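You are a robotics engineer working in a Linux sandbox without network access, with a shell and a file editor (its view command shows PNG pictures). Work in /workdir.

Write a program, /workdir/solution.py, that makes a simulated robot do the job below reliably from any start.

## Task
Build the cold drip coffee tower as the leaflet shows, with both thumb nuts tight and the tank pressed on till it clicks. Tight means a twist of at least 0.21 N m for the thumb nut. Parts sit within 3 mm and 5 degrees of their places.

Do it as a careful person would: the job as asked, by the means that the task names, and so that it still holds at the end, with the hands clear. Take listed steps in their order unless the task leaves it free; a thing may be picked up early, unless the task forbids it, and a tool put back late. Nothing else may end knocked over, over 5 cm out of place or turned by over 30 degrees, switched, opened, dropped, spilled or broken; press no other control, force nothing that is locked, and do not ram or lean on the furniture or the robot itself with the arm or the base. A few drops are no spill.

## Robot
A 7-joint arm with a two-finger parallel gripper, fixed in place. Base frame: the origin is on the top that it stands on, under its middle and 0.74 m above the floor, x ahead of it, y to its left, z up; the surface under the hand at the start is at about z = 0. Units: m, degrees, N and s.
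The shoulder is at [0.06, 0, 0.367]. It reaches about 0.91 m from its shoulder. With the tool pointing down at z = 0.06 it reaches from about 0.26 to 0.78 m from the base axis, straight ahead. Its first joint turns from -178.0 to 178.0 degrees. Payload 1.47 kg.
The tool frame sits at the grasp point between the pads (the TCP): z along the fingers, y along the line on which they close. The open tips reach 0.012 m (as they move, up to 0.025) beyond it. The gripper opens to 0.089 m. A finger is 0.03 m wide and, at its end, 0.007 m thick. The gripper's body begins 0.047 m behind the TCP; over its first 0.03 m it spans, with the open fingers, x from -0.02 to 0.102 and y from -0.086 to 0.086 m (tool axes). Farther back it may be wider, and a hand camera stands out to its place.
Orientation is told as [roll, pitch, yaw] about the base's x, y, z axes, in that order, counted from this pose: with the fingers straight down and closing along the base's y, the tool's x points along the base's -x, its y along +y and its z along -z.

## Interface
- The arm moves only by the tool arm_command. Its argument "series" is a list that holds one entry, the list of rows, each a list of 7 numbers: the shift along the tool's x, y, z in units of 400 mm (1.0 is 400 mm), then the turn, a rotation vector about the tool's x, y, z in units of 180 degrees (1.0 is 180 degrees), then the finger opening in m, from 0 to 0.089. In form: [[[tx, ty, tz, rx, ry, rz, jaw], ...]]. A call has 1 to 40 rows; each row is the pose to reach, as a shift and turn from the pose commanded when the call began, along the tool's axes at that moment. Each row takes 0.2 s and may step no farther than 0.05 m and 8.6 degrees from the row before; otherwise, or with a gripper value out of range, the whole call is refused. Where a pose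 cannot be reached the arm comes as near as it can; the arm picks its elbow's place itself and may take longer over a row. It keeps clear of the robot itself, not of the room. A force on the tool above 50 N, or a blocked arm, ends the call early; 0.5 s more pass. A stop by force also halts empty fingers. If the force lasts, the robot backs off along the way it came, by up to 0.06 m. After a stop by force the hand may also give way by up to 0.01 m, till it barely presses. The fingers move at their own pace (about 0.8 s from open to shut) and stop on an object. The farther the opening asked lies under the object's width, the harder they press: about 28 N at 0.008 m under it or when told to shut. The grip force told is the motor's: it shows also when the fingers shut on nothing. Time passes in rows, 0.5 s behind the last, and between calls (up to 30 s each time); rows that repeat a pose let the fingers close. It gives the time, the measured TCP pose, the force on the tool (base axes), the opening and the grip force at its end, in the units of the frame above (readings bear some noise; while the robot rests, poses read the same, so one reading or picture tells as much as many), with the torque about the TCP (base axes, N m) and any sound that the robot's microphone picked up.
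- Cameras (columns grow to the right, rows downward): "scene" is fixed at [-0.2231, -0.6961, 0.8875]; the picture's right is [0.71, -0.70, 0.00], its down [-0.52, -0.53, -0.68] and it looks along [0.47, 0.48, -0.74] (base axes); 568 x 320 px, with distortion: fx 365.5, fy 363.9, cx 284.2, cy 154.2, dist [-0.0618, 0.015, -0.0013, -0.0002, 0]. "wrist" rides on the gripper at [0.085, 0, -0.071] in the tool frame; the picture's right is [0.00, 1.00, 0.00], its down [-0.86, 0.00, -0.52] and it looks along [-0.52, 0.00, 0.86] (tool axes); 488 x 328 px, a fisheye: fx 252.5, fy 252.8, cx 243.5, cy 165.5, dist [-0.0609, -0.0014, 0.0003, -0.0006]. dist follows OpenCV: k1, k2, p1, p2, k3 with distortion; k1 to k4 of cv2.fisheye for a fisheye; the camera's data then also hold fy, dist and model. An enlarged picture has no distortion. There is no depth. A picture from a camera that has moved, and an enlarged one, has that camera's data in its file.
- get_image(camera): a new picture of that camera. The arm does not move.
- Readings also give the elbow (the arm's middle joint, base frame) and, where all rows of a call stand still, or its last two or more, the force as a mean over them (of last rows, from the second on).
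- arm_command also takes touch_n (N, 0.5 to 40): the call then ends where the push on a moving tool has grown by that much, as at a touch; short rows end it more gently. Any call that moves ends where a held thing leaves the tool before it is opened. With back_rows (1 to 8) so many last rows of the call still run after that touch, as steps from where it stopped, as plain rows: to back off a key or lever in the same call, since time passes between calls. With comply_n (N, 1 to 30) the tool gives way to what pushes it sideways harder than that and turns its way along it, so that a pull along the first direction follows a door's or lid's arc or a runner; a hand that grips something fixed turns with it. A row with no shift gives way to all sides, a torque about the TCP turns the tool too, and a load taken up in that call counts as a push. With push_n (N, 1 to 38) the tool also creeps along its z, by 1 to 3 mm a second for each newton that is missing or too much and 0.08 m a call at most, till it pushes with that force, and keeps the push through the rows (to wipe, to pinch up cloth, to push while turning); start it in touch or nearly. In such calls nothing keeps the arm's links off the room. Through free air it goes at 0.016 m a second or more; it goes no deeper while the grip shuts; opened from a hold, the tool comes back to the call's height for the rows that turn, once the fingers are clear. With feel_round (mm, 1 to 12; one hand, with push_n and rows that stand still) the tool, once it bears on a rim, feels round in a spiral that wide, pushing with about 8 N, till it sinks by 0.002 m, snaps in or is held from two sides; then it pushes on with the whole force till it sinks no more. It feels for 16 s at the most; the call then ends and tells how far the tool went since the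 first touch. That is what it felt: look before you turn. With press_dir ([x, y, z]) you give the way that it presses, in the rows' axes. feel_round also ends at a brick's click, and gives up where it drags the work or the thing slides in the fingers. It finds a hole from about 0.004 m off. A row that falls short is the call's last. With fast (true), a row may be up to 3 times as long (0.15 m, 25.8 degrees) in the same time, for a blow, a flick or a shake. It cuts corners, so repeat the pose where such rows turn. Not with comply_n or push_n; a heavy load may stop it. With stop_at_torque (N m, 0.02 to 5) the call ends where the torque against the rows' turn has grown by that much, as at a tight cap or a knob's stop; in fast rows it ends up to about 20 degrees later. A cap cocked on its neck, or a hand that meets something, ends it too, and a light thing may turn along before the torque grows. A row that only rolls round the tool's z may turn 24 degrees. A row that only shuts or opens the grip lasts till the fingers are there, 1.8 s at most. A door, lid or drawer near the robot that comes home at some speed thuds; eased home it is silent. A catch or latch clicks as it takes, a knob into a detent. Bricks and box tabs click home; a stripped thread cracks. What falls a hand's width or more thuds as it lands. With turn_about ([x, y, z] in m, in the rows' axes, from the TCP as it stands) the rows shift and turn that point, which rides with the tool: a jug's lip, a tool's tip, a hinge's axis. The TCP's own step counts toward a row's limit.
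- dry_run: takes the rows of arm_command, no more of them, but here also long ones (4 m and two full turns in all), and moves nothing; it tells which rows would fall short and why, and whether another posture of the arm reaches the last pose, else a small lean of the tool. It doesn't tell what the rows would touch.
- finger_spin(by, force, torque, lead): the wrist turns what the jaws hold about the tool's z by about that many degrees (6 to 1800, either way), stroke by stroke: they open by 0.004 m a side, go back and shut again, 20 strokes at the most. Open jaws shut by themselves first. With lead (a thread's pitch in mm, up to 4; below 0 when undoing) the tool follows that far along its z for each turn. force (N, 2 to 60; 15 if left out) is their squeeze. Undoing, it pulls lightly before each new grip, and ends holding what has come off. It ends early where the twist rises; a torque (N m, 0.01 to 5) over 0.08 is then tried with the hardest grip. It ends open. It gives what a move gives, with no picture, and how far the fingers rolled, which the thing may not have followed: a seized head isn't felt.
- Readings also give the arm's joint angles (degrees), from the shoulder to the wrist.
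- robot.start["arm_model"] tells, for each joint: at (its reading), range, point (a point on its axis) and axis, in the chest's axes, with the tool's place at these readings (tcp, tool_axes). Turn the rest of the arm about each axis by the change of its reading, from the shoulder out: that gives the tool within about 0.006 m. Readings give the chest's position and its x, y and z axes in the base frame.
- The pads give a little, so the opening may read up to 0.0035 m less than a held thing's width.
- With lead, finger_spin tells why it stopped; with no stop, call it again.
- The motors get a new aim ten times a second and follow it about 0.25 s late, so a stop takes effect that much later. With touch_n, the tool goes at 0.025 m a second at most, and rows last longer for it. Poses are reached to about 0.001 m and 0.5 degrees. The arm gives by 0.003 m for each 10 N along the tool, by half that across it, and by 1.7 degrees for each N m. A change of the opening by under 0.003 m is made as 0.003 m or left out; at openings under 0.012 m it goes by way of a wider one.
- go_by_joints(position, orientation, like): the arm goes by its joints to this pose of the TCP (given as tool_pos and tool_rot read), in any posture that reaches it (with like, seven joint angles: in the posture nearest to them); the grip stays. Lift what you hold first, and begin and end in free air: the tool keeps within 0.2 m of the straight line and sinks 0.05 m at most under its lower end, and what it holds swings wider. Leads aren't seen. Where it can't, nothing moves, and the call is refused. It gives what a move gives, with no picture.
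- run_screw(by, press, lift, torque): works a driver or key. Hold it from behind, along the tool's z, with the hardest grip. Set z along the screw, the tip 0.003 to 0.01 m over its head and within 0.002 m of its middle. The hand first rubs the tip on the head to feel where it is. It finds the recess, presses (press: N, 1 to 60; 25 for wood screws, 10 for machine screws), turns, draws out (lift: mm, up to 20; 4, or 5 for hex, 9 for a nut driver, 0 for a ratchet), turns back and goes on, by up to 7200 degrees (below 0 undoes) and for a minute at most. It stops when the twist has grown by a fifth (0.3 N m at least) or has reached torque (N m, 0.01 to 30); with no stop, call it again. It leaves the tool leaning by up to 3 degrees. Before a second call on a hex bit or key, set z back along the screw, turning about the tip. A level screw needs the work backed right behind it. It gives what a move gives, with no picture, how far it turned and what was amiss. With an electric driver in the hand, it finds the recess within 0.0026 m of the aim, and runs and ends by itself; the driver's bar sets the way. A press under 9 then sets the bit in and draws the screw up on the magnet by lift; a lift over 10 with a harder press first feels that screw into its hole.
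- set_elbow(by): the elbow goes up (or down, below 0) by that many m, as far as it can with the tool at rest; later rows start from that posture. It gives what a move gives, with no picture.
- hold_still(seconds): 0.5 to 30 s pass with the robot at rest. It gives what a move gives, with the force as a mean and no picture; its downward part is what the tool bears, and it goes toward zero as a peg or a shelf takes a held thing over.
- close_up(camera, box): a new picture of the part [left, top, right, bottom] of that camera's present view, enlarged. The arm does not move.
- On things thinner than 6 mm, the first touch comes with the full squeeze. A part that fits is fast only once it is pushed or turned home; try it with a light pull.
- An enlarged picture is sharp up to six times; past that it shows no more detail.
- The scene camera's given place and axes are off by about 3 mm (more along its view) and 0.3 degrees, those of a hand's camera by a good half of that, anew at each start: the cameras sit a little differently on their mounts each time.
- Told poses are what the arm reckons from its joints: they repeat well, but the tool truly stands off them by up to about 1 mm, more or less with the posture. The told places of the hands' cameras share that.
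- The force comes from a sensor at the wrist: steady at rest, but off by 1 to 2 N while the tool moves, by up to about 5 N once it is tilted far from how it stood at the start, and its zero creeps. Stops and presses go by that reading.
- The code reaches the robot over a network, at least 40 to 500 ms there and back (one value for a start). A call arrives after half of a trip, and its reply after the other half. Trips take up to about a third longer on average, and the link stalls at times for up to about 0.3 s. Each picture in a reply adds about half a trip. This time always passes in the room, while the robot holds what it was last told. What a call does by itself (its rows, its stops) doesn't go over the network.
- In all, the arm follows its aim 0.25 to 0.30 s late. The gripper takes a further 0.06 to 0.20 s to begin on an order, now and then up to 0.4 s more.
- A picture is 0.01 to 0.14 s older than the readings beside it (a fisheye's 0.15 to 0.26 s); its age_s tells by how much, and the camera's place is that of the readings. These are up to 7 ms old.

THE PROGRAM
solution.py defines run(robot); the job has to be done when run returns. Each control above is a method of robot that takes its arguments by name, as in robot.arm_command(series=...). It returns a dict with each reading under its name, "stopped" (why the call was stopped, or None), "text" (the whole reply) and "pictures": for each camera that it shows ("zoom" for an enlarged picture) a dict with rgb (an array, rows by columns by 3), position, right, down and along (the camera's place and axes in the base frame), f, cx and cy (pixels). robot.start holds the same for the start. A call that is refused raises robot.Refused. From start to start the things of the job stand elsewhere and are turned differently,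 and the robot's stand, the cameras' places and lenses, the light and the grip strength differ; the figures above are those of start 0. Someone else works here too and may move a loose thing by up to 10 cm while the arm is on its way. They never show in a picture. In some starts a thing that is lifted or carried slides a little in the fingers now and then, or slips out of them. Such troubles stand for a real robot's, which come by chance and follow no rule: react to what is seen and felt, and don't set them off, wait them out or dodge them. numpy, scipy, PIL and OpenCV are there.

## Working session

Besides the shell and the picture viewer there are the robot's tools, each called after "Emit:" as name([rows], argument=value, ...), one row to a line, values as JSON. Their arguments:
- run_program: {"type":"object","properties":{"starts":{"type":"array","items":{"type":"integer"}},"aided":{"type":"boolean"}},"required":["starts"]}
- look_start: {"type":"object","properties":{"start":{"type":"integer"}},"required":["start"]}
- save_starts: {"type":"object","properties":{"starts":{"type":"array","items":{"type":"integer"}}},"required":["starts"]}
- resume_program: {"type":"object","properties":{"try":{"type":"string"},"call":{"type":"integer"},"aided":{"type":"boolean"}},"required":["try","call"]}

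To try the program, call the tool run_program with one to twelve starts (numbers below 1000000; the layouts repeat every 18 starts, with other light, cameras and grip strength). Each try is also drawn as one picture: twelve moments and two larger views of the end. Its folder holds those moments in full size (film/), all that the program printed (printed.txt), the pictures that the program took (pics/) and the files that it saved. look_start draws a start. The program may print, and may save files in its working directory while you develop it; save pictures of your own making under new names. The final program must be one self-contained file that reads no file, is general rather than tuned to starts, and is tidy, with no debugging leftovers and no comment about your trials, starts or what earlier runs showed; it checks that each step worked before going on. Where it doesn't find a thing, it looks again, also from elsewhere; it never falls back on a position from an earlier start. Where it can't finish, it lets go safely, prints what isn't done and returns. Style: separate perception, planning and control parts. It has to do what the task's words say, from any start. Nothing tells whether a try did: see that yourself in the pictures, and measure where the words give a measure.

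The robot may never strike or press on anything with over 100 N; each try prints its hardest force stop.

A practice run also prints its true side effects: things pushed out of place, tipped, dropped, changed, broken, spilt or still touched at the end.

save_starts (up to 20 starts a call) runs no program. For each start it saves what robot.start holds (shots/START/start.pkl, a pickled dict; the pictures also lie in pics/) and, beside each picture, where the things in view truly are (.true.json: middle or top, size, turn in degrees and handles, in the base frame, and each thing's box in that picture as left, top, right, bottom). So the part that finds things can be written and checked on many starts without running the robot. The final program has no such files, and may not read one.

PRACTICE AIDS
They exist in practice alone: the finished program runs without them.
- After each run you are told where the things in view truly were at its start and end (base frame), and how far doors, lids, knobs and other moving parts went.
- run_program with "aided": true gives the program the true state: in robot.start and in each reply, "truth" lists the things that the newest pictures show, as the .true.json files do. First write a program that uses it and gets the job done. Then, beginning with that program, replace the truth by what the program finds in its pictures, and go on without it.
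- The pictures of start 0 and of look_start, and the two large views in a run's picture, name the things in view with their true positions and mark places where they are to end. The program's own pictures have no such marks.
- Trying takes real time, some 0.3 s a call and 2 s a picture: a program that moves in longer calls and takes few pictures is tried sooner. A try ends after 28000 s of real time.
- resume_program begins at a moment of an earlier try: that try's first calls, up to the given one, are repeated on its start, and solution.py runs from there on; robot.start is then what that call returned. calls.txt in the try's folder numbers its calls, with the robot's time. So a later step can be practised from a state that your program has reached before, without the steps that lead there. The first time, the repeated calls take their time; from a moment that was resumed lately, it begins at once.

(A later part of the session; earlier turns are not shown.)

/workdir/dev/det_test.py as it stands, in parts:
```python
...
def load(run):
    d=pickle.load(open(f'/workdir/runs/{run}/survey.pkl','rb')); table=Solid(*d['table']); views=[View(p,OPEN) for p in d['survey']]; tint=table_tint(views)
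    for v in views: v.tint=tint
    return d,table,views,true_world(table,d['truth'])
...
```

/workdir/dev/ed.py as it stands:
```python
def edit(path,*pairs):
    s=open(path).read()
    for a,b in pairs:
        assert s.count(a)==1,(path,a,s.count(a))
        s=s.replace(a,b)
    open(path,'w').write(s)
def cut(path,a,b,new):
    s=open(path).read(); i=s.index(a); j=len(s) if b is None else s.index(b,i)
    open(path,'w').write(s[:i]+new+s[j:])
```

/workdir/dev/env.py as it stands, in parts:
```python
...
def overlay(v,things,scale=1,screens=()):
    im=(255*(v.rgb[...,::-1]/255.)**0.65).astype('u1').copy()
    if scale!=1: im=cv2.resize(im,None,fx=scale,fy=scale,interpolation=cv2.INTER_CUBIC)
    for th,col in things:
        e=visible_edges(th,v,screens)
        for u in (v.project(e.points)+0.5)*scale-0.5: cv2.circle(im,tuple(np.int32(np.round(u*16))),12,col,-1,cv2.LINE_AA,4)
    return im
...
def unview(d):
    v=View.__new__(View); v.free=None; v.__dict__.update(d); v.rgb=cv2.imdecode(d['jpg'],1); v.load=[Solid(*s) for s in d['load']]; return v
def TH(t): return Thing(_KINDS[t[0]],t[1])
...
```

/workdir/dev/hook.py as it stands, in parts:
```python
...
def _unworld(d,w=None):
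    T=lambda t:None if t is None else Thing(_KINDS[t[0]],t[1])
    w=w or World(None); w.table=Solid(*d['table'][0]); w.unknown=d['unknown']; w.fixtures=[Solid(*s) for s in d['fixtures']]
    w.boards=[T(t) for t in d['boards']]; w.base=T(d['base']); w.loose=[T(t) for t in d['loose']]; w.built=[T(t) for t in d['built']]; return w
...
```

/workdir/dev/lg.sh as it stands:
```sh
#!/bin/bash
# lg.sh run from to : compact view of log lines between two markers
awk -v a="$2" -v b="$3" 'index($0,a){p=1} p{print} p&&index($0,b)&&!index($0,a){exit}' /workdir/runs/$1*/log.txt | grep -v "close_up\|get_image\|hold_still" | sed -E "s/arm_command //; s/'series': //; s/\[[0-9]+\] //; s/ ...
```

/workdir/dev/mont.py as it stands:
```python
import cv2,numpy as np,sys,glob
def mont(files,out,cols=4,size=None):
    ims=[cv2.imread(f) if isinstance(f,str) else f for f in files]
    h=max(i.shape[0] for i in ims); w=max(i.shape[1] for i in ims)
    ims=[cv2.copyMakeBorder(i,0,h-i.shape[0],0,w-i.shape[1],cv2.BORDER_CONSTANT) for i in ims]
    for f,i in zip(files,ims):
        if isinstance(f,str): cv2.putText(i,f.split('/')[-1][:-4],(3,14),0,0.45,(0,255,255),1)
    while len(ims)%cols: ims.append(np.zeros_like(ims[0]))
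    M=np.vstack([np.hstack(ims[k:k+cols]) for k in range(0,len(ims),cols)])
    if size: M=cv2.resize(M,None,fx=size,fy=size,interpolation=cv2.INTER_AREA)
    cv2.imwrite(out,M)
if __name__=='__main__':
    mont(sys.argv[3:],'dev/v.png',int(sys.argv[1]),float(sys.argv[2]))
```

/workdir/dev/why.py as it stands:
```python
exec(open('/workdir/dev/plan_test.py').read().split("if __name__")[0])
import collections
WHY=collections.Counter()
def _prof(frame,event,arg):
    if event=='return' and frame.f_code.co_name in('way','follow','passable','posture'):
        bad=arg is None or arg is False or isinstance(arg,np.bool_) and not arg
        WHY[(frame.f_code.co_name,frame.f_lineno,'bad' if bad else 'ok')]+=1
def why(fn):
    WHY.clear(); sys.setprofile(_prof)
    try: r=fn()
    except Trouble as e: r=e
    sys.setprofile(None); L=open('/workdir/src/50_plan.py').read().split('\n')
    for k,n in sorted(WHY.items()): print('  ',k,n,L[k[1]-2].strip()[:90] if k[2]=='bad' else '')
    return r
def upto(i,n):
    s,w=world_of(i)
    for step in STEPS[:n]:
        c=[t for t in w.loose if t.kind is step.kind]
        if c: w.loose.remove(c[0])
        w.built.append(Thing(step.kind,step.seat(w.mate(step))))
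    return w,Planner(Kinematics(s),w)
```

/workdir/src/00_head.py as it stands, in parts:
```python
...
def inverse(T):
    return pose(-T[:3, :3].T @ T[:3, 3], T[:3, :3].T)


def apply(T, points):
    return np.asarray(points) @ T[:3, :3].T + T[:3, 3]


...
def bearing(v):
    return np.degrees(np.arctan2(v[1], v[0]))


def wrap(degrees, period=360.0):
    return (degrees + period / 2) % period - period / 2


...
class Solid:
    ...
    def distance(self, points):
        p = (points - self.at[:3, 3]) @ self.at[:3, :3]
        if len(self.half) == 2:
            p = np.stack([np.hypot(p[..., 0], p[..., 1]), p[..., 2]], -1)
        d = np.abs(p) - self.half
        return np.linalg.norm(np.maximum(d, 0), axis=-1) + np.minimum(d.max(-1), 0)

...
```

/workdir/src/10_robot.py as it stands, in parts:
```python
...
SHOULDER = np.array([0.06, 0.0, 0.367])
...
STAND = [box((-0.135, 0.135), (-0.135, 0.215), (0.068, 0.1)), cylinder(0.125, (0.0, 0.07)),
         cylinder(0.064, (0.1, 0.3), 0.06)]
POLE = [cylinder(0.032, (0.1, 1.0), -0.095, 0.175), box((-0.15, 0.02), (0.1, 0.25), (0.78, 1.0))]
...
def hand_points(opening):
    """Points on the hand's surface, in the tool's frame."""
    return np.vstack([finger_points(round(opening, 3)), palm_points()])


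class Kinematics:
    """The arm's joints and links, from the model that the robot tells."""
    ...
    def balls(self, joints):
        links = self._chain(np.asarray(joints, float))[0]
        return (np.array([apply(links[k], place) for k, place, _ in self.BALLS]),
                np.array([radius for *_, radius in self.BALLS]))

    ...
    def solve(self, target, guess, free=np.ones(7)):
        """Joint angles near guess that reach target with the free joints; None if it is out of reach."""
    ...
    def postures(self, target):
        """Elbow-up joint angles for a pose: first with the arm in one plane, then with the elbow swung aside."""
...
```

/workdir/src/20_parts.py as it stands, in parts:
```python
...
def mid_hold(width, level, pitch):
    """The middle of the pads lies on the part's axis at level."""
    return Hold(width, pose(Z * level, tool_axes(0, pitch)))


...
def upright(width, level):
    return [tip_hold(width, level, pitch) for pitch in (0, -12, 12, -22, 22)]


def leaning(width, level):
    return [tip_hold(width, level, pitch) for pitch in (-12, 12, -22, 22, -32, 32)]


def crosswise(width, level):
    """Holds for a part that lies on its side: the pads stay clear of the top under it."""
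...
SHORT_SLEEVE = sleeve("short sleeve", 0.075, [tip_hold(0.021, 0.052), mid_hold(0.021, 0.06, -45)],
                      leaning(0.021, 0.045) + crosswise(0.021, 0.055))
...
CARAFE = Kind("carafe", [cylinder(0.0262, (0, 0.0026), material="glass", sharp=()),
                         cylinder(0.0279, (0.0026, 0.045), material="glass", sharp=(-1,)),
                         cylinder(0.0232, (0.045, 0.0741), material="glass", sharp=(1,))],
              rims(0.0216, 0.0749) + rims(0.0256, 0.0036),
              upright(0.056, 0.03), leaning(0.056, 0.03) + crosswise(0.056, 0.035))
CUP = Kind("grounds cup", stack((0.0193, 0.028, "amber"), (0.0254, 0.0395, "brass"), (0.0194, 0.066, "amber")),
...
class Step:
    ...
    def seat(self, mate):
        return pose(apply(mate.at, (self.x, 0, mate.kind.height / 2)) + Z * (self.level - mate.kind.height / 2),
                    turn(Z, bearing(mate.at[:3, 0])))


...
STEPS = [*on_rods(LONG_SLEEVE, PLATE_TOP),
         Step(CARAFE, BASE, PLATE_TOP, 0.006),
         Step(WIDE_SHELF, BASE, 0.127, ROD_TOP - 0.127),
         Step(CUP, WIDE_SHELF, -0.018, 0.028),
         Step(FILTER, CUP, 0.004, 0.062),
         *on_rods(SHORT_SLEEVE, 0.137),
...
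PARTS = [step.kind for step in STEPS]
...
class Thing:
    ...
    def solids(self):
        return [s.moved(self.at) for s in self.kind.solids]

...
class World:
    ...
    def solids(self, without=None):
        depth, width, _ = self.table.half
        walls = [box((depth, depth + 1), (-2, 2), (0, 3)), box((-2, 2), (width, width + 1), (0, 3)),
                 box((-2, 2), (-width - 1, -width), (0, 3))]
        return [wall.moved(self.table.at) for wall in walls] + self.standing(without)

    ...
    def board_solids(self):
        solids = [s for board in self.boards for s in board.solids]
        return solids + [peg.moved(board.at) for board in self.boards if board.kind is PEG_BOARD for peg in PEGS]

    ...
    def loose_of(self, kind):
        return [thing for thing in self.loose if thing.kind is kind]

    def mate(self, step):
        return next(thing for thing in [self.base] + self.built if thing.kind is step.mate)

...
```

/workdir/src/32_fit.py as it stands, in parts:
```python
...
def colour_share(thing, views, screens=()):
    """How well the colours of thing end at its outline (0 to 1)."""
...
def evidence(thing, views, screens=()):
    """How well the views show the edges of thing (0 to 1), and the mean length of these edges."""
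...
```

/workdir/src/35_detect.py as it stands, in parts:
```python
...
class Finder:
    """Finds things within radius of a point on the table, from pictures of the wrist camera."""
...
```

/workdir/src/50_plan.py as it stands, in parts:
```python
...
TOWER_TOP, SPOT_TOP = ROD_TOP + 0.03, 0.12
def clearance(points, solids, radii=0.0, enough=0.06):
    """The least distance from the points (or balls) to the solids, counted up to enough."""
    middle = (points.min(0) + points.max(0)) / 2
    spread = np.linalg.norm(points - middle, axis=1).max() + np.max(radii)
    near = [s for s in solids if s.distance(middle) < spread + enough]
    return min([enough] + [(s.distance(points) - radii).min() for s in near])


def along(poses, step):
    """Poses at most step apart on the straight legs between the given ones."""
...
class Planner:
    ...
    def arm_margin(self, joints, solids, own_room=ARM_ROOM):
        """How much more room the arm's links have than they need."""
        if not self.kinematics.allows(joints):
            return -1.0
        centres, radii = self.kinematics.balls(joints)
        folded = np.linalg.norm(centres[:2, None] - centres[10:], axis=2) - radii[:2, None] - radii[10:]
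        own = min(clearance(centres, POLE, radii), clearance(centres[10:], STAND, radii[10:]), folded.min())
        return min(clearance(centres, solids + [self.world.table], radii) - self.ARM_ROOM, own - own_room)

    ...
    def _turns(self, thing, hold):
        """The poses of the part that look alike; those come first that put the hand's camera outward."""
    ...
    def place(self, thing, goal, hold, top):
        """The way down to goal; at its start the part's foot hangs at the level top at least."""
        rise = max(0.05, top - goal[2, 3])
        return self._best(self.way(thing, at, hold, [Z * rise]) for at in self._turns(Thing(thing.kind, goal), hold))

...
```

View /workdir/dev/v.png

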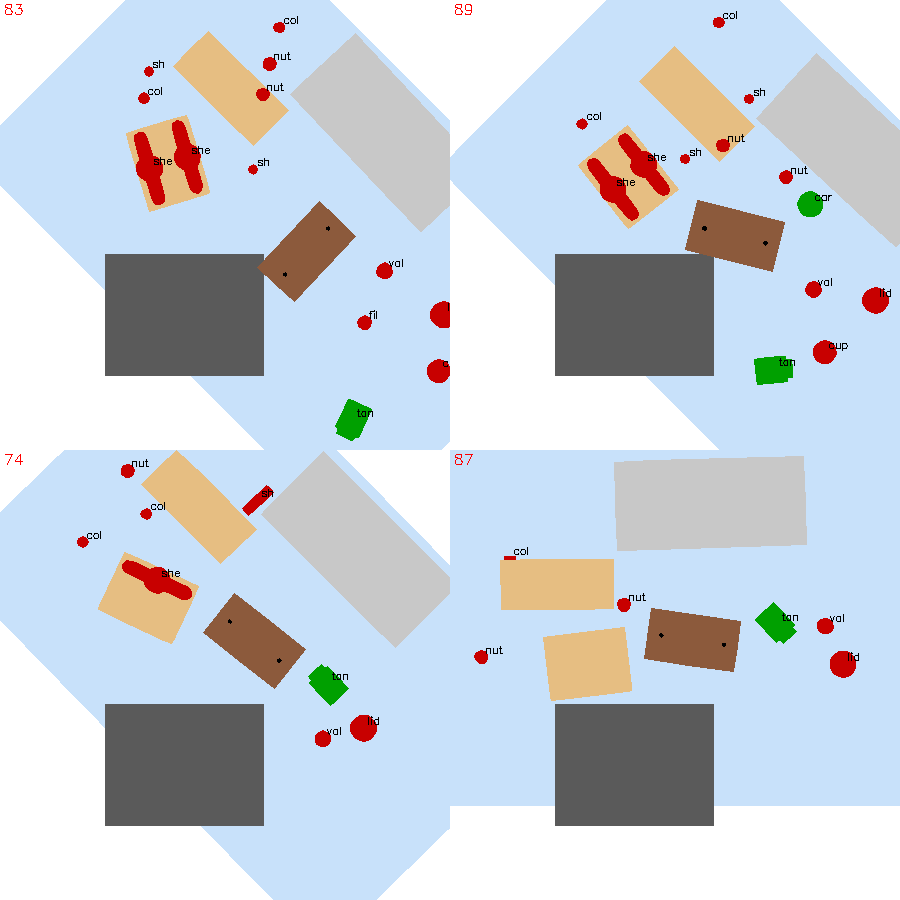

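```bash
cd /workdir && export OMP_NUM_THREADS=1 OPENBLAS_NUM_THREADS=1 && cat > /tmp/t3.py <<'EOF'
exec(open('/workdir/dev/why.py').read())
def parts(pl,q,solids):
    if q is None: return 'noIK'
    c,r=pl.kinematics.balls(q)
    folded=np.linalg.norm(c[:2,None]-c[10:],axis=2)-r[:2,None]-r[10:]
    lim=np.minimum(q-pl.kinematics.range[:,0],pl.kinematics.range[:,1]-q)
    return 'lim J%d %.0f pole %.0f stand %.0f fold %.0f room %.0f'%(lim.argmin()+1,lim.min(),clearance(c,POLE,r)*1e3,clearance(c[10:],STAND,r[10:])*1e3,folded.min()*1e3,clearance(c,solids,r)*1e3)
for r,f in (('83','state02'),('89','state02')):
    d=pickle.load(open(f'runs/017_start{r}/{f}.pkl','rb')); w=_unworld(d['world']); pl=Planner(Kinematics(d['start']),w)
    step=STEPS[len(w.built)]; seat=step.seat(w.mate(step)); th=w.loose_of(step.kind)[0]
    print(pl.kinematics.range.T)
    def follow(poses,solids):
        T=poses[-1]; out=bearing(T[:3,3]-SHOULDER)
        print(r,'camera dir vs outward %.0f'%wrap(bearing(T[:3,0])-out),'tool z',T[:3,2].round(2),'n postures',len(list(pl.kinematics.postures(poses[0]))),len(list(pl.kinematics.postures(poses[-1]))))
        best=None
        for start in pl.kinematics.postures(poses[0]):
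            q=start
            for k,stop in enumerate(along(poses,0.05)):
                b,q=q,pl.kinematics.solve(stop,q)
                if pl.arm_margin(q,solids,0.012 if k else 0.025)<0: break
            if best is None or k>best[0]: best=(k,start,q,parts(pl,q,solids))
        if best: print('    ',best[0],best[1].round(),None if best[2] is None else best[2].round(),best[3])
    pl.follow=follow
    for hold in CARAFE.fitting[:5:2]: pl.place(th,seat,hold,TOWER_TOP)
EOF
python3 /tmp/t3.py
```

```text
[[-171.  -112.  -171.    38.  -115.   -35.  -160. ]
 [ 171.   114.   171.   179.5  115.   174.   160. ]]
83 camera dir vs outward -2 tool z [ 0.  0. -1.] n postures 15 15
     3 [-112.  -57.   32.  154.   26.   79.  -25.] [-110.  -45.   46.  169.   39.   54.  -26.] lim J4 11 pole 60 stand 60 fold 5 room 60
83 camera dir vs outward 13 tool z [ 0.  0. -1.] n postures 15 15
     3 [-112.  -57.   32.  154.   26.   79.  -40.] [-110.  -45.   46.  169.   39.   54.  -41.] lim J4 11 pole 60 stand 60 fold 5 room 60
83 camera dir vs outward -17 tool z [ 0.  0. -1.] n postures 15 15
     3 [-111.  -57.   32.  154.   26.   79.  -10.] [-110.  -45.   46.  169.   39.   54.  -11.] lim J4 11 pole 60 stand 60 fold 5 room 60
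83 camera dir vs outward 43 tool z [ 0.  0. -1.] n postures 15 15
     3 [-112.  -57.   32.  154.   26.   79.  -70.] [-110.  -45.   46.  169.   39.   54.  -71.] lim J4 11 pole 60 stand 60 fold 5 room 60
83 camera dir vs outward 58 tool z [ 0.  0. -1.] n postures 15 15
     3 [-112.  -57.   32.  154.   26.   79.  -85.] [-110.  -45.   46.  169.   39.   54.  -86.] lim J4 11 pole 60 stand 60 fold 5 room 60
83 camera dir vs outward 73 tool z [ 0.  0. -1.] n postures 15 15
     3 [-112.  -57.   32.  154.   26.   79. -100.] [-110.  -45.   46.  169.   39.   54. -101.] lim J4 11 pole 60 stand 60 fold 5 room 60
83 camera dir vs outward -107 tool z [ 0.  0. -1.] n postures 13 15
     3 [-111.  -57.   32.  154.   26.   79.   80.] [-110.  -45.   46.  169.   39.   54.   79.] lim J4 11 pole 60 stand 60 fold 5 room 60
83 camera dir vs outward -122 tool z [ 0.  0. -1.] n postures 12 12
     3 [-111.  -57.   32.  154.   26.   79.   95.] [-110.  -45.   46.  169.   39.   54.   94.] lim J4 11 pole 60 stand 60 fold 5 room 60
83 camera dir vs outward -137 tool z [ 0.  0. -1.] n postures 11 11
     3 [-111.  -57.   32.  154.   26.   79.  110.] [-110.  -45.   46.  169.   39.   54.  109.] lim J4 11 pole 60 stand 60 fold 5 room 60
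83 camera dir vs outward 163 tool z [ 0.  0. -1.] n postures 10 10
     2 [-136.  -73.   44.  151.   42.   95.  151.] [-133.  -74.   57.  162.   54.   85.  151.] lim J7 9 pole 60 stand 60 fold 7 room 60
83 camera dir vs outward -167 tool z [ 0.  0. -1.] n postures 11 9
     3 [-111.  -57.   32.  154.   26.   79.  140.] [-110.  -45.   46.  169.   39.   54.  139.] lim J4 11 pole 60 stand 60 fold 5 room 60
83 camera dir vs outward 178 tool z [ 0.  0. -1.] n postures 11 9
     3 [-111.  -57.   32.  154.   26.   79.  155.] [-110.  -45.   46.  169.   39.   54.  154.] lim J7 6 pole 60 stand 60 fold 5 room 60
[[-171.  -112.  -171.    38.  -115.   -35.  -160. ]
 [ 171.   114.   171.   179.5  115.   174.   160. ]]
89 camera dir vs outward -1 tool z [ 0.  0. -1.] n postures 15 15
     3 [-98. -64.  29. 157.  26.  84. -29.] [-94. -56.  45. 173.  42.  61. -30.] lim J4 6 pole 44 stand 60 fold -6 room 60
89 camera dir vs outward -16 tool z [ 0.  0. -1.] n postures 15 15
     3 [-98. -64.  29. 157.  26.  84. -14.] [-94. -56.  45. 173.  42.  61. -15.] lim J4 6 pole 44 stand 60 fold -6 room 60
89 camera dir vs outward -31 tool z [ 0.  0. -1.] n postures 15 15
     3 [-98. -64.  29. 157.  26.  84.   1.] [-94. -56.  45. 173.  42.  61.   0.] lim J4 6 pole 44 stand 60 fold -6 room 60
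89 camera dir vs outward -61 tool z [ 0.  0. -1.] n postures 15 15
     3 [-98. -64.  29. 157.  26.  84.  31.] [-94. -56.  45. 173.  42.  61.  30.] lim J4 6 pole 44 stand 60 fold -6 room 60
89 camera dir vs outward 119 tool z [ 0.  0. -1.] n postures 12 15
     3 [ -98.  -64.   29.  157.   26.   84. -149.] [ -94.  -56.   45.  173.   42.   61. -150.] lim J4 6 pole 44 stand 60 fold -6 room 60
89 camera dir vs outward 149 tool z [ 0.  0. -1.] n postures 11 13
     2 [-136.  -91.   42.  153.   46.  110.  152.] [-129.  -98.   57.  164.   60.  107.  154.] lim J7 6 pole 60 stand 60 fold -1 room 60
89 camera dir vs outward 164 tool z [ 0.  0. -1.] n postures 11 4
     2 [-111.  -72.   36.  156.   34.   91.  156.] [-107.  -71.   48.  167.   46.   80.  156.] lim J7 4 pole 60 stand 60 fold 4 room 60
89 camera dir vs outward 179 tool z [ 0.  0. -1.] n postures 11 0
     3 [-98. -64.  29. 157.  26.  84. 151.] [-94. -56.  45. 173.  42.  61. 150.] lim J4 6 pole 44 stand 60 fold -6 room 60
```

```bash
cd /workdir && export OMP_NUM_THREADS=1 OPENBLAS_NUM_THREADS=1 && cat > /tmp/t4.py <<'EOF'
exec(open('/workdir/dev/why.py').read())
K=Kinematics(start(0)); rows=[]
for f in glob.glob('runs/*/log.txt'):
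    for l in open(f):
        if l[0]=='#': continue
        m=re.findall(r'\[((?:-?[\d.]+, ){6}-?[\d.]+)\]',l.split('}')[-1])
        if not m: continue
        q=np.array(eval(m[-1])); c,r=K.balls(q)
        F=np.linalg.norm(c[:2,None]-c[10:],axis=2)-r[:2,None]-r[10:]
        rows.append((F.min(),clearance(c,POLE,r),f[5:16],q,'BLOCK' if 'blocked' in l else ''))
rows.sort(key=lambda x:x[0])
for x in rows[:6]+[x for x in rows if x[4]]: print('%.0f %.0f'%(x[0]*1e3,x[1]*1e3),*x[2:])
rows.sort(key=lambda x:x[1]); print()
for x in rows[:3]: print('%.0f %.0f'%(x[0]*1e3,x[1]*1e3),*x[2:])
EOF
python3 /tmp/t4.py; grep -h REFUSED runs/*/log.txt | cut -c1-330 | tail -5
```

```text
-37 60 016_start28 [-90.9  -7.5  84.5 166.4  26.1  16.3 155. ] BLOCK
-37 60 016_start28 [-90.9  -7.5  84.4 166.4  26.1  16.4 155. ] 
-15 60 016_start28 [-70.  -28.6  66.4 164.6  46.2  37.3 140.3] 
-15 60 016_start28 [-70.  -28.6  66.4 164.5  46.1  37.3 140.3] 
-15 60 016_start28 [-70.3 -28.1  66.5 164.4  45.9  37.  140.1] 
-15 60 016_start28 [-70.4 -28.1  66.5 164.4  45.9  37.  140.1] 
-37 60 016_start28 [-90.9  -7.5  84.5 166.4  26.1  16.3 155. ] BLOCK

34 -33 017_start72 [-76.8 -62.7  32.7 166.7  29.8  74.  -97.2] 
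34 -33 017_start72 [-76.9 -62.4  32.6 166.7  29.9  73.9 -97.4] 
30 -33 017_start72 [-76.6 -62.1  33.6 167.5  30.5  72.7 -97.2] 
102 go_by_joints {'position': [0.029, 0.252, 0.42], 'orientation': [-0.002, -38.001, -5.35], 'like': [125.637, -29.276, 0.0, 132.502, -28.379, 102.294, -48.744]} REFUSED it found no way there; nothing moved
92 go_by_joints {'position': [0.215, -0.161, 0.32], 'orientation': [0.0, -0.0, -85.0], 'like': [-46.029, -53.24, 0.0, 158.892, 0.002, 74.348, -141.04]} REFUSED it found no way there; nothing moved
93 go_by_joints {'position': [0.215, -0.161, 0.32], 'orientation': [0.0, 0.0, -175.0], 'like': [-46.032, -53.257, 0.0, 158.9, 0.002, 74.358, -51.044]} REFUSED it found no way there; nothing moved
94 go_by_joints {'position': [0.215, -0.161, 0.32], 'orientation': [-0.0, 0.0, 95.0], 'like': [-46.016, -53.261, 0.0, 158.901, 0.002, 74.36, 38.972]} REFUSED it found no way there; nothing moved
95 go_by_joints {'position': [0.215, -0.161, 0.32], 'orientation': [-0.0, -0.0, 5.0], 'like': [-46.013, -53.244, 0.0, 158.894, 0.002, 74.35, 128.976]} REFUSED it found no way there; nothing moved
```

```bash
cd /workdir && export OMP_NUM_THREADS=1 OPENBLAS_NUM_THREADS=1 && python3 - <<'EOF'
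import sys; sys.path.insert(0,'/workdir/dev')
from ed import edit,cut
edit('src/50_plan.py',("radii[:2, None] - radii[10:]\n","radii[:2, None] - radii[10:] + 0.018\n"))
edit('src/20_parts.py',("upright(0.056, 0.03), leaning(0.056, 0.03) + crosswise(0.056, 0.035))","upright(0.056, 0.03) + [mid_hold(0.056, 0.042, pitch) for pitch in (45, -45)],\n              leaning(0.056, 0.03) + crosswise(0.056, 0.035))"))
EOF
cat > /tmp/t5.py <<'EOF'
exec(open('/workdir/dev/why.py').read())
for r in ('83','89'):
    d=pickle.load(open(f'runs/017_start{r}/state02.pkl','rb')); w=_unworld(d['world']); pl=Planner(Kinematics(d['start']),w)
    seat=STEPS[2].seat(w.base); th=w.loose_of(CARAFE)[0]
    print([(lambda x:x and (round(x.room*1e3),x.joints.round().tolist()))(pl.place(th,seat,h,TOWER_TOP)) for h in CARAFE.fitting])
d=pickle.load(open(f'runs/017_start74/end.pkl','rb')); w=_unworld(d['world']); pl=Planner(Kinematics(d['start']),w)
th=w.loose_of(SHORT_SLEEVE)[0]; S=w.solids(without=th)+w.board_solids(); names=['wall']*3+['leaflet']+['prop']*4
for k,h in enumerate((*th.kind.fitting,*th.kind.fetching)):
    for at in pl._turns(th,h):
        T=at@h.tool
        if abs(T[2,1])>0.01: continue
        P=apply(T,np.vstack([hand_points(h.width+0.007)])); ds=[s.distance(P).min() for s in S]; o=np.argsort(ds)[:2]
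        print(k,T[:3,2].round(2),'low %.1f'%(P[:,2].min()*1e3),[(names[i] if i<8 else S[i].half,round(ds[i]*1e3,1),apply(inverse(T),P[S[i].distance(P).argmin()]).round(3).tolist()) for i in o])
EOF
python3 /tmp/t5.py | cut -c1-250; ls runs/017_start74/pics | tail -3; grep -n "short sleeve" runs/017_start74/log.txt | cut -c1-200 | head
```

```text
[None, None, None, None, None, (8, [-128.0, -17.0, 29.0, 139.0, 30.0, 98.0, -157.0]), (8, [-97.0, -15.0, 0.0, 139.0, 25.0, 94.0, 30.0])]
[None, None, None, None, None, (8, [-110.0, -38.0, 64.0, 139.0, 2.0, 94.0, 132.0]), (8, [-38.0, -14.0, 0.0, 138.0, -17.0, 99.0, -20.0])]
1 [ 0.49 -0.51 -0.71] low -18.6 [('prop', np.float64(-0.4), [0.009, 0.028, 0.016]), ('leaflet', np.float64(-0.2), [0.005, 0.028, 0.011])]
1 [-0.49  0.51 -0.71] low -18.6 [('prop', np.float64(-30.3), [-0.004, -0.053, -0.176]), ('prop', np.float64(-27.8), [-0.007, -0.052, -0.075])]
2 [ 0.67 -0.71 -0.21] low -28.0 [((np.float64(0.125), np.float64(0.055), np.float64(0.005)), np.float64(-5.0), [-0.03, 0.016, -0.113]), ((np.float64(0.07), np.float64(0.014), np.float64(0.005)), np.float64(-4.4), [-0.034, 0.023, -0.225])]
2 [-0.67  0.71 -0.21] low -28.0 [('wall', np.float64(-69.3), [-0.011, 0.017, -0.24]), ('prop', np.float64(-32.3), [0.007, -0.057, -0.067])]
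3 [-0.67  0.71 -0.21] low -80.6 [('wall', np.float64(-69.3), [0.011, -0.017, -0.24]), ('prop', np.float64(-32.3), [-0.007, 0.057, -0.067])]
3 [ 0.67 -0.71 -0.21] low -80.6 [((np.float64(0.125), np.float64(0.055), np.float64(0.005)), np.float64(-4.9), [0.03, 0.048, -0.112]), ((np.float64(0.07), np.float64(0.014), np.float64(0.005)), np.float64(-4.4), [0.034, -0.023, -0.225])]
4 [ 0.64 -0.67 -0.37] low -11.1 [((np.float64(0.125), np.float64(0.055), np.float64(0.005)), np.float64(-4.6), [-0.05, -0.016, -0.105]), ((0.004, 0.008), np.float64(-2.0), [-0.013, 0.022, -0.031])]
4 [-0.64  0.67 -0.37] low -11.1 [('wall', np.float64(-71.1), [-0.041, 0.0, -0.24]), ('prop', np.float64(-36.2), [0.002, -0.061, -0.059])]
5 [-0.64  0.67 -0.37] low -58.5 [('wall', np.float64(-71.1), [0.041, 0.0, -0.24]), ('prop', np.float64(-36.2), [-0.002, 0.061, -0.059])]
5 [ 0.64 -0.67 -0.37] low -58.5 [((np.float64(0.125), np.float64(0.055), np.float64(0.005)), np.float64(-4.6), [0.051, 0.005, -0.106]), ((0.004, 0.008), np.float64(-2.0), [0.013, -0.022, -0.031])]
6 [ 0.58 -0.62 -0.53] low -9.3 [((np.float64(0.125), np.float64(0.055), np.float64(0.005)), np.float64(-2.3), [-0.015, 0.021, -0.005]), ((0.004, 0.008), np.float64(-2.1), [-0.013, 0.022, -0.031])]
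6 [-0.58  0.62 -0.53] low -9.3 [('wall', np.float64(-59.0), [-0.041, 0.0, -0.24]), ('prop', np.float64(-36.2), [-0.007, -0.061, -0.059])]
7 [-0.58  0.62 -0.53] low -31.9 [('wall', np.float64(-59.0), [0.041, 0.0, -0.24]), ('prop', np.float64(-36.2), [0.007, 0.061, -0.059])]
7 [ 0.58 -0.62 -0.53] low -31.9 [((np.float64(0.125), np.float64(0.055), np.float64(0.005)), np.float64(-3.4), [0.071, 0.005, -0.094]), ((0.004, 0.008), np.float64(-2.1), [0.013, -0.022, -0.031])]
8 [ 0.49 -0.51 -0.71] low 1.3 [('leaflet', np.float64(-0.6), [0.009, 0.028, 0.016]), ('prop', np.float64(5.8), [-0.009, 0.028, 0.016])]
8 [-0.49  0.51 -0.71] low 1.3 [('prop', np.float64(-30.1), [-0.011, -0.053, -0.161]), ('prop', np.float64(-27.1), [-0.031, -0.051, -0.097])]
9 [ 0.56 -0.59 -0.57] low 1.3 [('leaflet', np.float64(-0.6), [0.009, 0.028, 0.016]), ('prop', np.float64(3.5), [-0.009, 0.027, 0.016])]
9 [-0.56  0.59 -0.57] low 1.3 [('wall', np.float64(-34.7), [-0.041, 0.0, -0.24]), ('prop', np.float64(-30.4), [0.011, -0.053, -0.169])]
10 [-0.39  0.42 -0.82] low 1.3 [('prop', np.float64(-26.7), [0.035, 0.051, -0.082]), ('prop', np.float64(-25.4), [0.035, 0.051, -0.112])]
10 [ 0.39 -0.42 -0.82] low 1.3 [('leaflet', np.float64(-0.4), [-0.009, -0.027, 0.016]), ('prop', np.float64(6.1), [0.002, -0.021, 0.025])]
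11 [-0.29  0.31 -0.91] low 1.4 [('prop', np.float64(-25.2), [0.035, 0.051, -0.075]), ('prop', np.float64(-23.5), [0.037, 0.048, -0.136])]
11 [ 0.29 -0.31 -0.91] low 1.4 [('leaflet', np.float64(-0.3), [-0.009, -0.027, 0.016]), ('prop', np.float64(6.1), [-0.002, -0.021, 0.025])]
12 [-0.18  0.19 -0.97] low 1.4 [('prop', np.float64(-16.1), [0.035, 0.051, -0.075]), ('prop', np.float64(-5.8), [0.037, 0.032, -0.144])]
12 [ 0.18 -0.19 -0.97] low 1.4 [('leaflet', np.float64(-0.3), [-0.009, -0.027, 0.016]), ('prop', np.float64(5.9), [-0.016, -0.021, 0.025])]
13 [ 0. -0. -1.] low 1.4 [('prop', np.float64(-4.8), [0.002, 0.034, -0.018]), ('prop', np.float64(-2.5), [0.035, 0.035, -0.075])]
13 [ 0. -0. -1.] low 1.4 [('leaflet', np.float64(-0.3), [-0.009, -0.028, 0.016]), ('prop', np.float64(1.7), [-0.009, -0.028, 0.016])]
14 [ 0. -0. -1.] low 1.4 [('leaflet', np.float64(-0.3), [0.009, 0.028, 0.016]), ('prop', np.float64(1.7), [0.009, 0.028, 0.016])]
14 [ 0. -0. -1.] low 1.4 [('prop', np.float64(-4.8), [-0.002, -0.034, -0.018]), ('leaflet', np.float64(-1.0), [0.007, -0.034, -0.018])]
451_zoom.png
460_zoom.json
460_zoom.png
64:# guess 13.6s 16 False wide-hole shelf [412.1, 102.0, 24.9] t0.0 y65.5; small-hole shelf [332.1, 138.8, 25.0] t0.0 y65.1; grounds cup [394.0, -182.7, 33.2] t0.0 y0.0; short sleeve [588.5, -123.7, 1
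88:# d007 identify 1.8s [588.0, -124.0, 10.0] short sleeve [587.8, -123.2, 9.7] t90.0 y133.5 ev0.00
100:# d011 identify 1.6s [601.0, 59.0, 47.0] short sleeve [599.9, 58.7, 47.2] t0.0 y0.0 ev0.00
503:# === STEP 6 short sleeve call 377
504:# move 0.2s short sleeve [599.9, 58.7, 47.2] t0.0 y0.0 hold 0 room 60.0 spot None
510:# d091 _sight w1.28 ev1.00 len0.27 d [1.0, -0.5, 0.0] 0.0deg short sleeve [600.9, 58.3, 47.2] t0.0 y-180.0  TRUE [('short sleeve', [0.601, 0.059, 0.048], 0)]
515:# d092 _sight w1.34 ev0.98 len0.27 d [0.8, -0.1, -0.3] 0.0deg short sleeve [600.8, 58.6, 46.9] t0.0 y180.0  TRUE [('short sleeve', [0.601, 0.059, 0.048], 0)]
520:# d093 take w1.40 ev0.99 len0.19 d [0.2, 0.1, 0.1] 0.0deg short sleeve [601.0, 58.6, 47.0] t0.0 y180.0  TRUE [('short sleeve', [0.602, 0.058, 0.048], 1)]
521:# d094 take w1.40 ev0.99 len0.19 d [0.0, -0.0, 0.1] 0.0deg short sleeve [601.0, 58.6, 47.1] t0.0 y180.0  TRUE [('short sleeve', [0.602, 0.058, 0.048], 1)]
527:# d095 check w1.44 ev1.00 len0.19 d [-0.0, -0.0, 0.1] 0.0deg short sleeve [601.5, 58.5, 166.8] t0.0 y-180.0  TRUE [('short sleeve', [0.602, 0.058, 0.167], 0)]
```

```bash
cd /workdir && export OMP_NUM_THREADS=1 OPENBLAS_NUM_THREADS=1 && cat > /tmp/t6.py <<'EOF'
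exec(open('/workdir/dev/env.py').read())
print({k.name:k.stances for k in dict.fromkeys(PARTS)})
ims=[]
for run,pat in (('017_start87','collar'),('017_start74','short sleeve')):
  for f in sorted(glob.glob(f'runs/{run}/d*_identify.pkl')):
    d=pickle.load(open(f,'rb'))
    for t in d['found']:
        th=TH(t)
        if th.kind.name==pat and th.tilt>30:
            v=unview(d['views'][0]); im=overlay(v,[(th,(0,255,0))]); ims.append(cv2.resize(im,(400,int(400*im.shape[0]/im.shape[1]))))
H=max(i.shape[0] for i in ims); cv2.imwrite('dev/v.png',np.hstack([np.pad(i,((0,H-i.shape[0]),(0,0),(0,0))) for i in ims]))
EOF
python3 /tmp/t6.py; python3 - <<'EOF'
import json
for i in range(18):
    seen={}
    for cam in ['scene','wrist']:
        for th in json.load(open(f'/workdir/shots/{i}/pics/000_{cam}.true.json'))['things']: seen[(th['name'],tuple(th['centre']))]=th
    print(i,[(t['name'],t['tilt']) for t in seen.values() if t.get('tilt',0)>3 and t['name'] not in('leaflet','water tank','tank')],end='; ')
EOF
```

```text
{'long sleeve': [0, 90], 'carafe': [0, 180, 90], 'wide-hole shelf': [0], 'grounds cup': [0, 180, 78], 'stem filter': [0, 97], 'short sleeve': [0, 90], 'small-hole shelf': [0], 'collar': [0, 90], 'thumb nut': [0, 90, 180], 'drip valve': [0, 68, 146], 'tank': [0, 90, 180], 'lid': [0, 180, 140]}
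0 [('thumb nut', 14)]; 1 []; 2 [('short sleeve', 90)]; 3 []; 4 []; 5 []; 6 []; 7 []; 8 []; 9 []; 10 []; 11 []; 12 []; 13 []; 14 []; 15 []; 16 [('short sleeve', 90), ('thumb nut', 47)]; 17 []; 
```

View /workdir/dev/v.png

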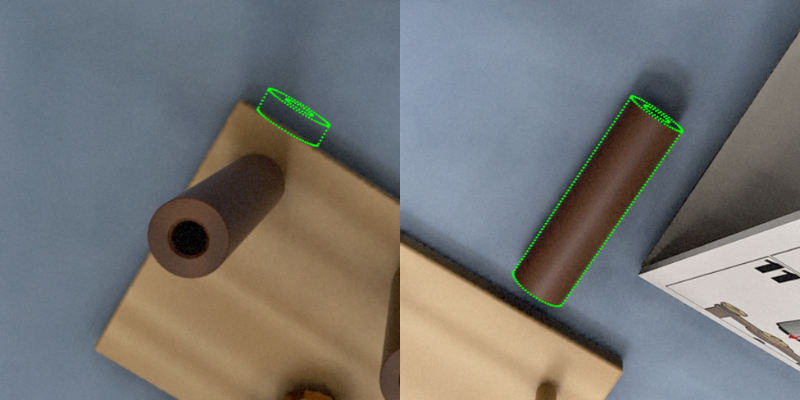

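```bash
cd /workdir && export OMP_NUM_THREADS=1 OPENBLAS_NUM_THREADS=1 && cat > /tmp/t7.py <<'EOF'
exec(open('/workdir/dev/env.py').read())
import collections
R=collections.defaultdict(list)
for f in sorted(glob.glob('runs/017*/d*_identify.pkl')):
    d=pickle.load(open(f,'rb')); w=_unworld(d['args'][0]); vs=[unview(v) for v in d['views']]
    F=Finder(w,vs,*d['args'][1:])
    for t in d['found']:
        th=TH(t); e,l=evidence(th,F.views,F.screens); c=colour_share(th,F.views,F.screens)
        R[th.kind.name].append((round(float(c),2),round(float(e),2),round(l,2),int(th.tilt),f[14:16]+f[17:21]))
for k,v in R.items():
    print(k,len(v),'lowest colour',sorted(v)[:3],'lowest ev',sorted(v,key=lambda x:x[1])[:2])
EOF
python3 /tmp/t7.py; grep -n "collar" runs/017_start87/log.txt | grep "identify\|guess" | sed -E 's/; /\n   /g' | grep "collar\|guess" | cut -c1-150 | head -20
```

```text
lid 13 lowest colour [(0.92, 0.75, np.float64(0.56), 4, '75d006'), (0.96, 0.86, np.float64(0.57), 0, '79d005'), (0.97, 0.89, np.float64(0.56), 0, '85d196')] lowest ev [(0.92, 0.75, np.float64(0.56), 4, '75d006'), (0.96, 0.86, np.float64(0.57), 0, '79d005')]
drip valve 10 lowest colour [(0.47, 0.72, np.float64(0.25), 0, '85d196'), (0.92, 0.95, np.float64(0.26), 0, '79d002'), (0.92, 0.95, np.float64(0.26), 0, '85d002')] lowest ev [(0.47, 0.72, np.float64(0.25), 0, '85d196'), (0.92, 0.95, np.float64(0.26), 0, '79d002')]
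carafe 10 lowest colour [(0.37, 0.75, np.float64(0.65), 0, '83d019'), (0.39, 0.74, np.float64(0.65), 0, '87d006'), (0.39, 0.77, np.float64(0.65), 0, '89d006')] lowest ev [(0.41, 0.45, np.float64(0.6), 0, '85d338'), (0.7, 0.71, np.float64(0.66), 0, '75d004')]
grounds cup 10 lowest colour [(0.59, 0.97, np.float64(0.48), 0, '73d070'), (0.65, 0.96, np.float64(0.48), 0, '73d006'), (0.66, 0.97, np.float64(0.48), 0, '75d002')] lowest ev [(0.78, 0.91, np.float64(0.48), 0, '85d003'), (0.67, 0.95, np.float64(0.48), 0, '74d006')]
stem filter 9 lowest colour [(0.57, 0.86, np.float64(0.37), 0, '79d013'), (0.86, 0.88, np.float64(0.37), 0, '85d005'), (0.91, 0.88, np.float64(0.37), 0, '87d003')] lowest ev [(0.57, 0.86, np.float64(0.37), 0, '79d013'), (0.93, 0.87, np.float64(0.36), 0, '72d006')]
tank 9 lowest colour [(0.62, 0.68, np.float64(0.8), 89, '79d004'), (0.66, 0.68, np.float64(0.8), 89, '75d005'), (0.66, 0.79, np.float64(0.8), 89, '74d023')] lowest ev [(0.78, 0.57, np.float64(0.67), 89, '73d005'), (0.82, 0.59, np.float64(0.75), 89, '89d002')]
thumb nut 20 lowest colour [(0.91, 0.99, np.float64(0.19), 0, '87d013'), (0.94, 0.96, np.float64(0.18), 0, '75d017'), (0.94, 0.98, np.float64(0.18), 0, '79d009')] lowest ev [(0.96, 0.96, np.float64(0.19), 0, '73d071'), (0.96, 0.96, np.float64(0.18), 0, '74d009')]
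small-hole shelf 9 lowest colour [(0.6, 0.93, np.float64(0.92), 0, '73d009'), (0.66, 0.94, np.float64(0.89), 0, '89d014'), (0.66, 0.95, np.float64(0.6), 0, '87d011')] lowest ev [(0.69, 0.93, np.float64(0.9), 0, '72d009'), (0.6, 0.93, np.float64(0.92), 0, '73d009')]
short sleeve 18 lowest colour [(0.65, 0.98, np.float64(0.27), 0, '79d006'), (0.69, 0.99, np.float64(0.27), 0, '73d024'), (0.72, 0.99, np.float64(0.27), 0, '83d015')] lowest ev [(0.87, 0.94, np.float64(0.28), 0, '75d009'), (0.92, 0.96, np.float64(0.28), 90, '74d007')]
wide-hole shelf 9 lowest colour [(0.65, 0.93, np.float64(0.93), 0, '72d011'), (0.72, 0.94, np.float64(0.93), 0, '73d014'), (0.76, 0.93, np.float64(0.94), 0, '75d015')] lowest ev [(0.93, 0.88, np.float64(0.84), 0, '83d017'), (0.65, 0.93, np.float64(0.93), 0, '72d011')]
long sleeve 18 lowest colour [(0.69, 0.78, np.float64(0.25), 0, '73d008'), (0.69, 0.99, np.float64(0.33), 0, '85d010'), (0.69, 0.99, np.float64(0.33), 0, '87d012')] lowest ev [(0.69, 0.78, np.float64(0.25), 0, '73d008'), (0.82, 0.98, np.float64(0.26), 0, '72d014')]
collar 19 lowest colour [(0.53, 0.7, np.float64(0.16), 90, '87d014'), (0.87, 0.99, np.float64(0.16), 0, '72d024'), (0.87, 1.0, np.float64(0.16), 0, '74d012')] lowest ev [(0.53, 0.7, np.float64(0.16), 90, '87d014'), (0.98, 0.9, np.float64(0.16), 0, '73d013')]
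63:# guess 10.8s 16 False wide-hole shelf [269.7, 150.3, 25.0] t0.0 y97.3
   collar [233.5, 377.2, 4.0] t0.0 y-0.0
   collar [423.7, -104.8, 4.0] t0.0 y-0.0
84:# d008 identify 1.3s [424.0, -105.0, 4.0] collar [423.3, -104.7, 3.9] t0.0 y0.0 ev0.00
   collar [460.0, 317.1, 11.9] t90.0 y1.6 ev0.00
110:# d017 identify 1.3s [234.0, 377.0, 4.0] collar [233.3, 376.1, 3.7] t0.0 y-0.0 ev0.00
```

```bash
cd /workdir && dev/lg.sh 017_start87 "=== STEP 9" "END" 170 | grep "^#" | grep -v "take\|check\|in hand\|_sight_seat" | head -30; sed -n '/d014/,/d017/p' runs/017_start87/log.txt | grep "^#" | cut -c1-200
```

```text
# === STEP 9 collar call 436
# move 0.5s collar [423.3,-104.7,3.9] t0.0 y0.0 hold 0 room 17.6 spot None
# d112 _sight w1.44 ev0.98 len0.16 d [-0.4,-0.2,-1] 0.0deg collar [422.9,-104.9,2.9] t0.0 y150.0  T[0.424,-0.104,0.004],0)]
# d113 _sight w1.31 ev0.94 len0.16 d [-0.5,-0.2,-1.1] 0.0deg collar [422.8,-104.9,2.8] t0.0 y150.0  T[0.424,-0.104,0.004],0)]
# insert True [-1,0.4,-3.1]
# d122 _verify w1.35 ev1.00 len0.10 d [0,1.1,-1.2] 0.0deg collar [267,-157.4,225.1] t0.0 y81.4  T[0.267,-0.157,0.226],0)]
# === STEP 10 collar call 478
# move 0.1s collar [233.3,376.1,3.7] t0.0 y-0.0 hold 0 room 40.3 spot None
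# d123 _sight w1.45 ev0.99 len0.16 d [-0.8,0.7,-0.6] 0.0deg collar [232.6,376.8,3.1] t0.0 y-120.0  T[0.233,0.377,0.004],0)]
# d124 _sight w0.97 ev0.74 len0.16 d [-0.8,0.7,-0.8] 0.0deg collar [232.5,376.8,2.9] t0.0 y-120.0 
# RECOVER Astray the fingers did not close on the collar
# move 0.7s thumb nut [364.7,252.1,17.2] t0.0 y-0.0 hold 0 room 31.6 spot [0.24 0.38]
# d125 _sight w1.44 ev0.99 len0.18 d [0.2,1.3,-0.3] 0.0deg thumb nut [364.9,253.3,16.9] t0.0 y-135.0  T[0.365,0.253,0.018],0)]
# d126 _sight w1.41 ev0.97 len0.18 d [-0.1,1.1,-1.1] 0.0deg thumb nut [364.6,253.1,16.1] t0.0 y-135.0  T[0.365,0.253,0.018],0)]
# !! move Trouble the hand cannot get at the collar
# RECOVER Trouble the hand cannot get at the collar
# !! move Trouble the hand cannot get at the collar
# RECOVER Trouble the hand cannot get at the collar
# !! move Trouble the hand cannot get at the collar
# RECOVER Trouble the hand cannot get at the collar
# !! move Trouble the hand cannot get at the collar
# RECOVER Trouble the hand cannot get at the collar
# !! move Trouble the hand cannot get at the collar
# RECOVER Trouble the hand cannot get at the collar
# !! move Trouble the hand cannot get at the collar
# RECOVER Trouble the hand cannot get at the collar
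# !! move Trouble the hand cannot get at the collar
# RECOVER Trouble the hand cannot get at the collar
# !! move Trouble the hand cannot get at the collar
# !! do Trouble the collar could not be built in
# d014 identify 1.7s [433.0, 318.0, 62.0] long sleeve [432.2, 316.7, 62.5] t0.0 y-0.0 ev0.00; collar [460.0, 317.1, 11.9] t90.0 y1.6 ev0.00
# d015 identify 2.0s [180.0, 139.0, 25.0] wide-hole shelf [180.9, 139.5, 24.7] t0.0 y96.7 ev0.00
# d016 identify 1.7s [214.0, 326.0, 37.0] short sleeve [213.5, 326.9, 37.0] t0.0 y0.0 ev0.00
# d017 identify 1.3s [234.0, 377.0, 4.0] collar [233.3, 376.1, 3.7] t0.0 y-0.0 ev0.00
```

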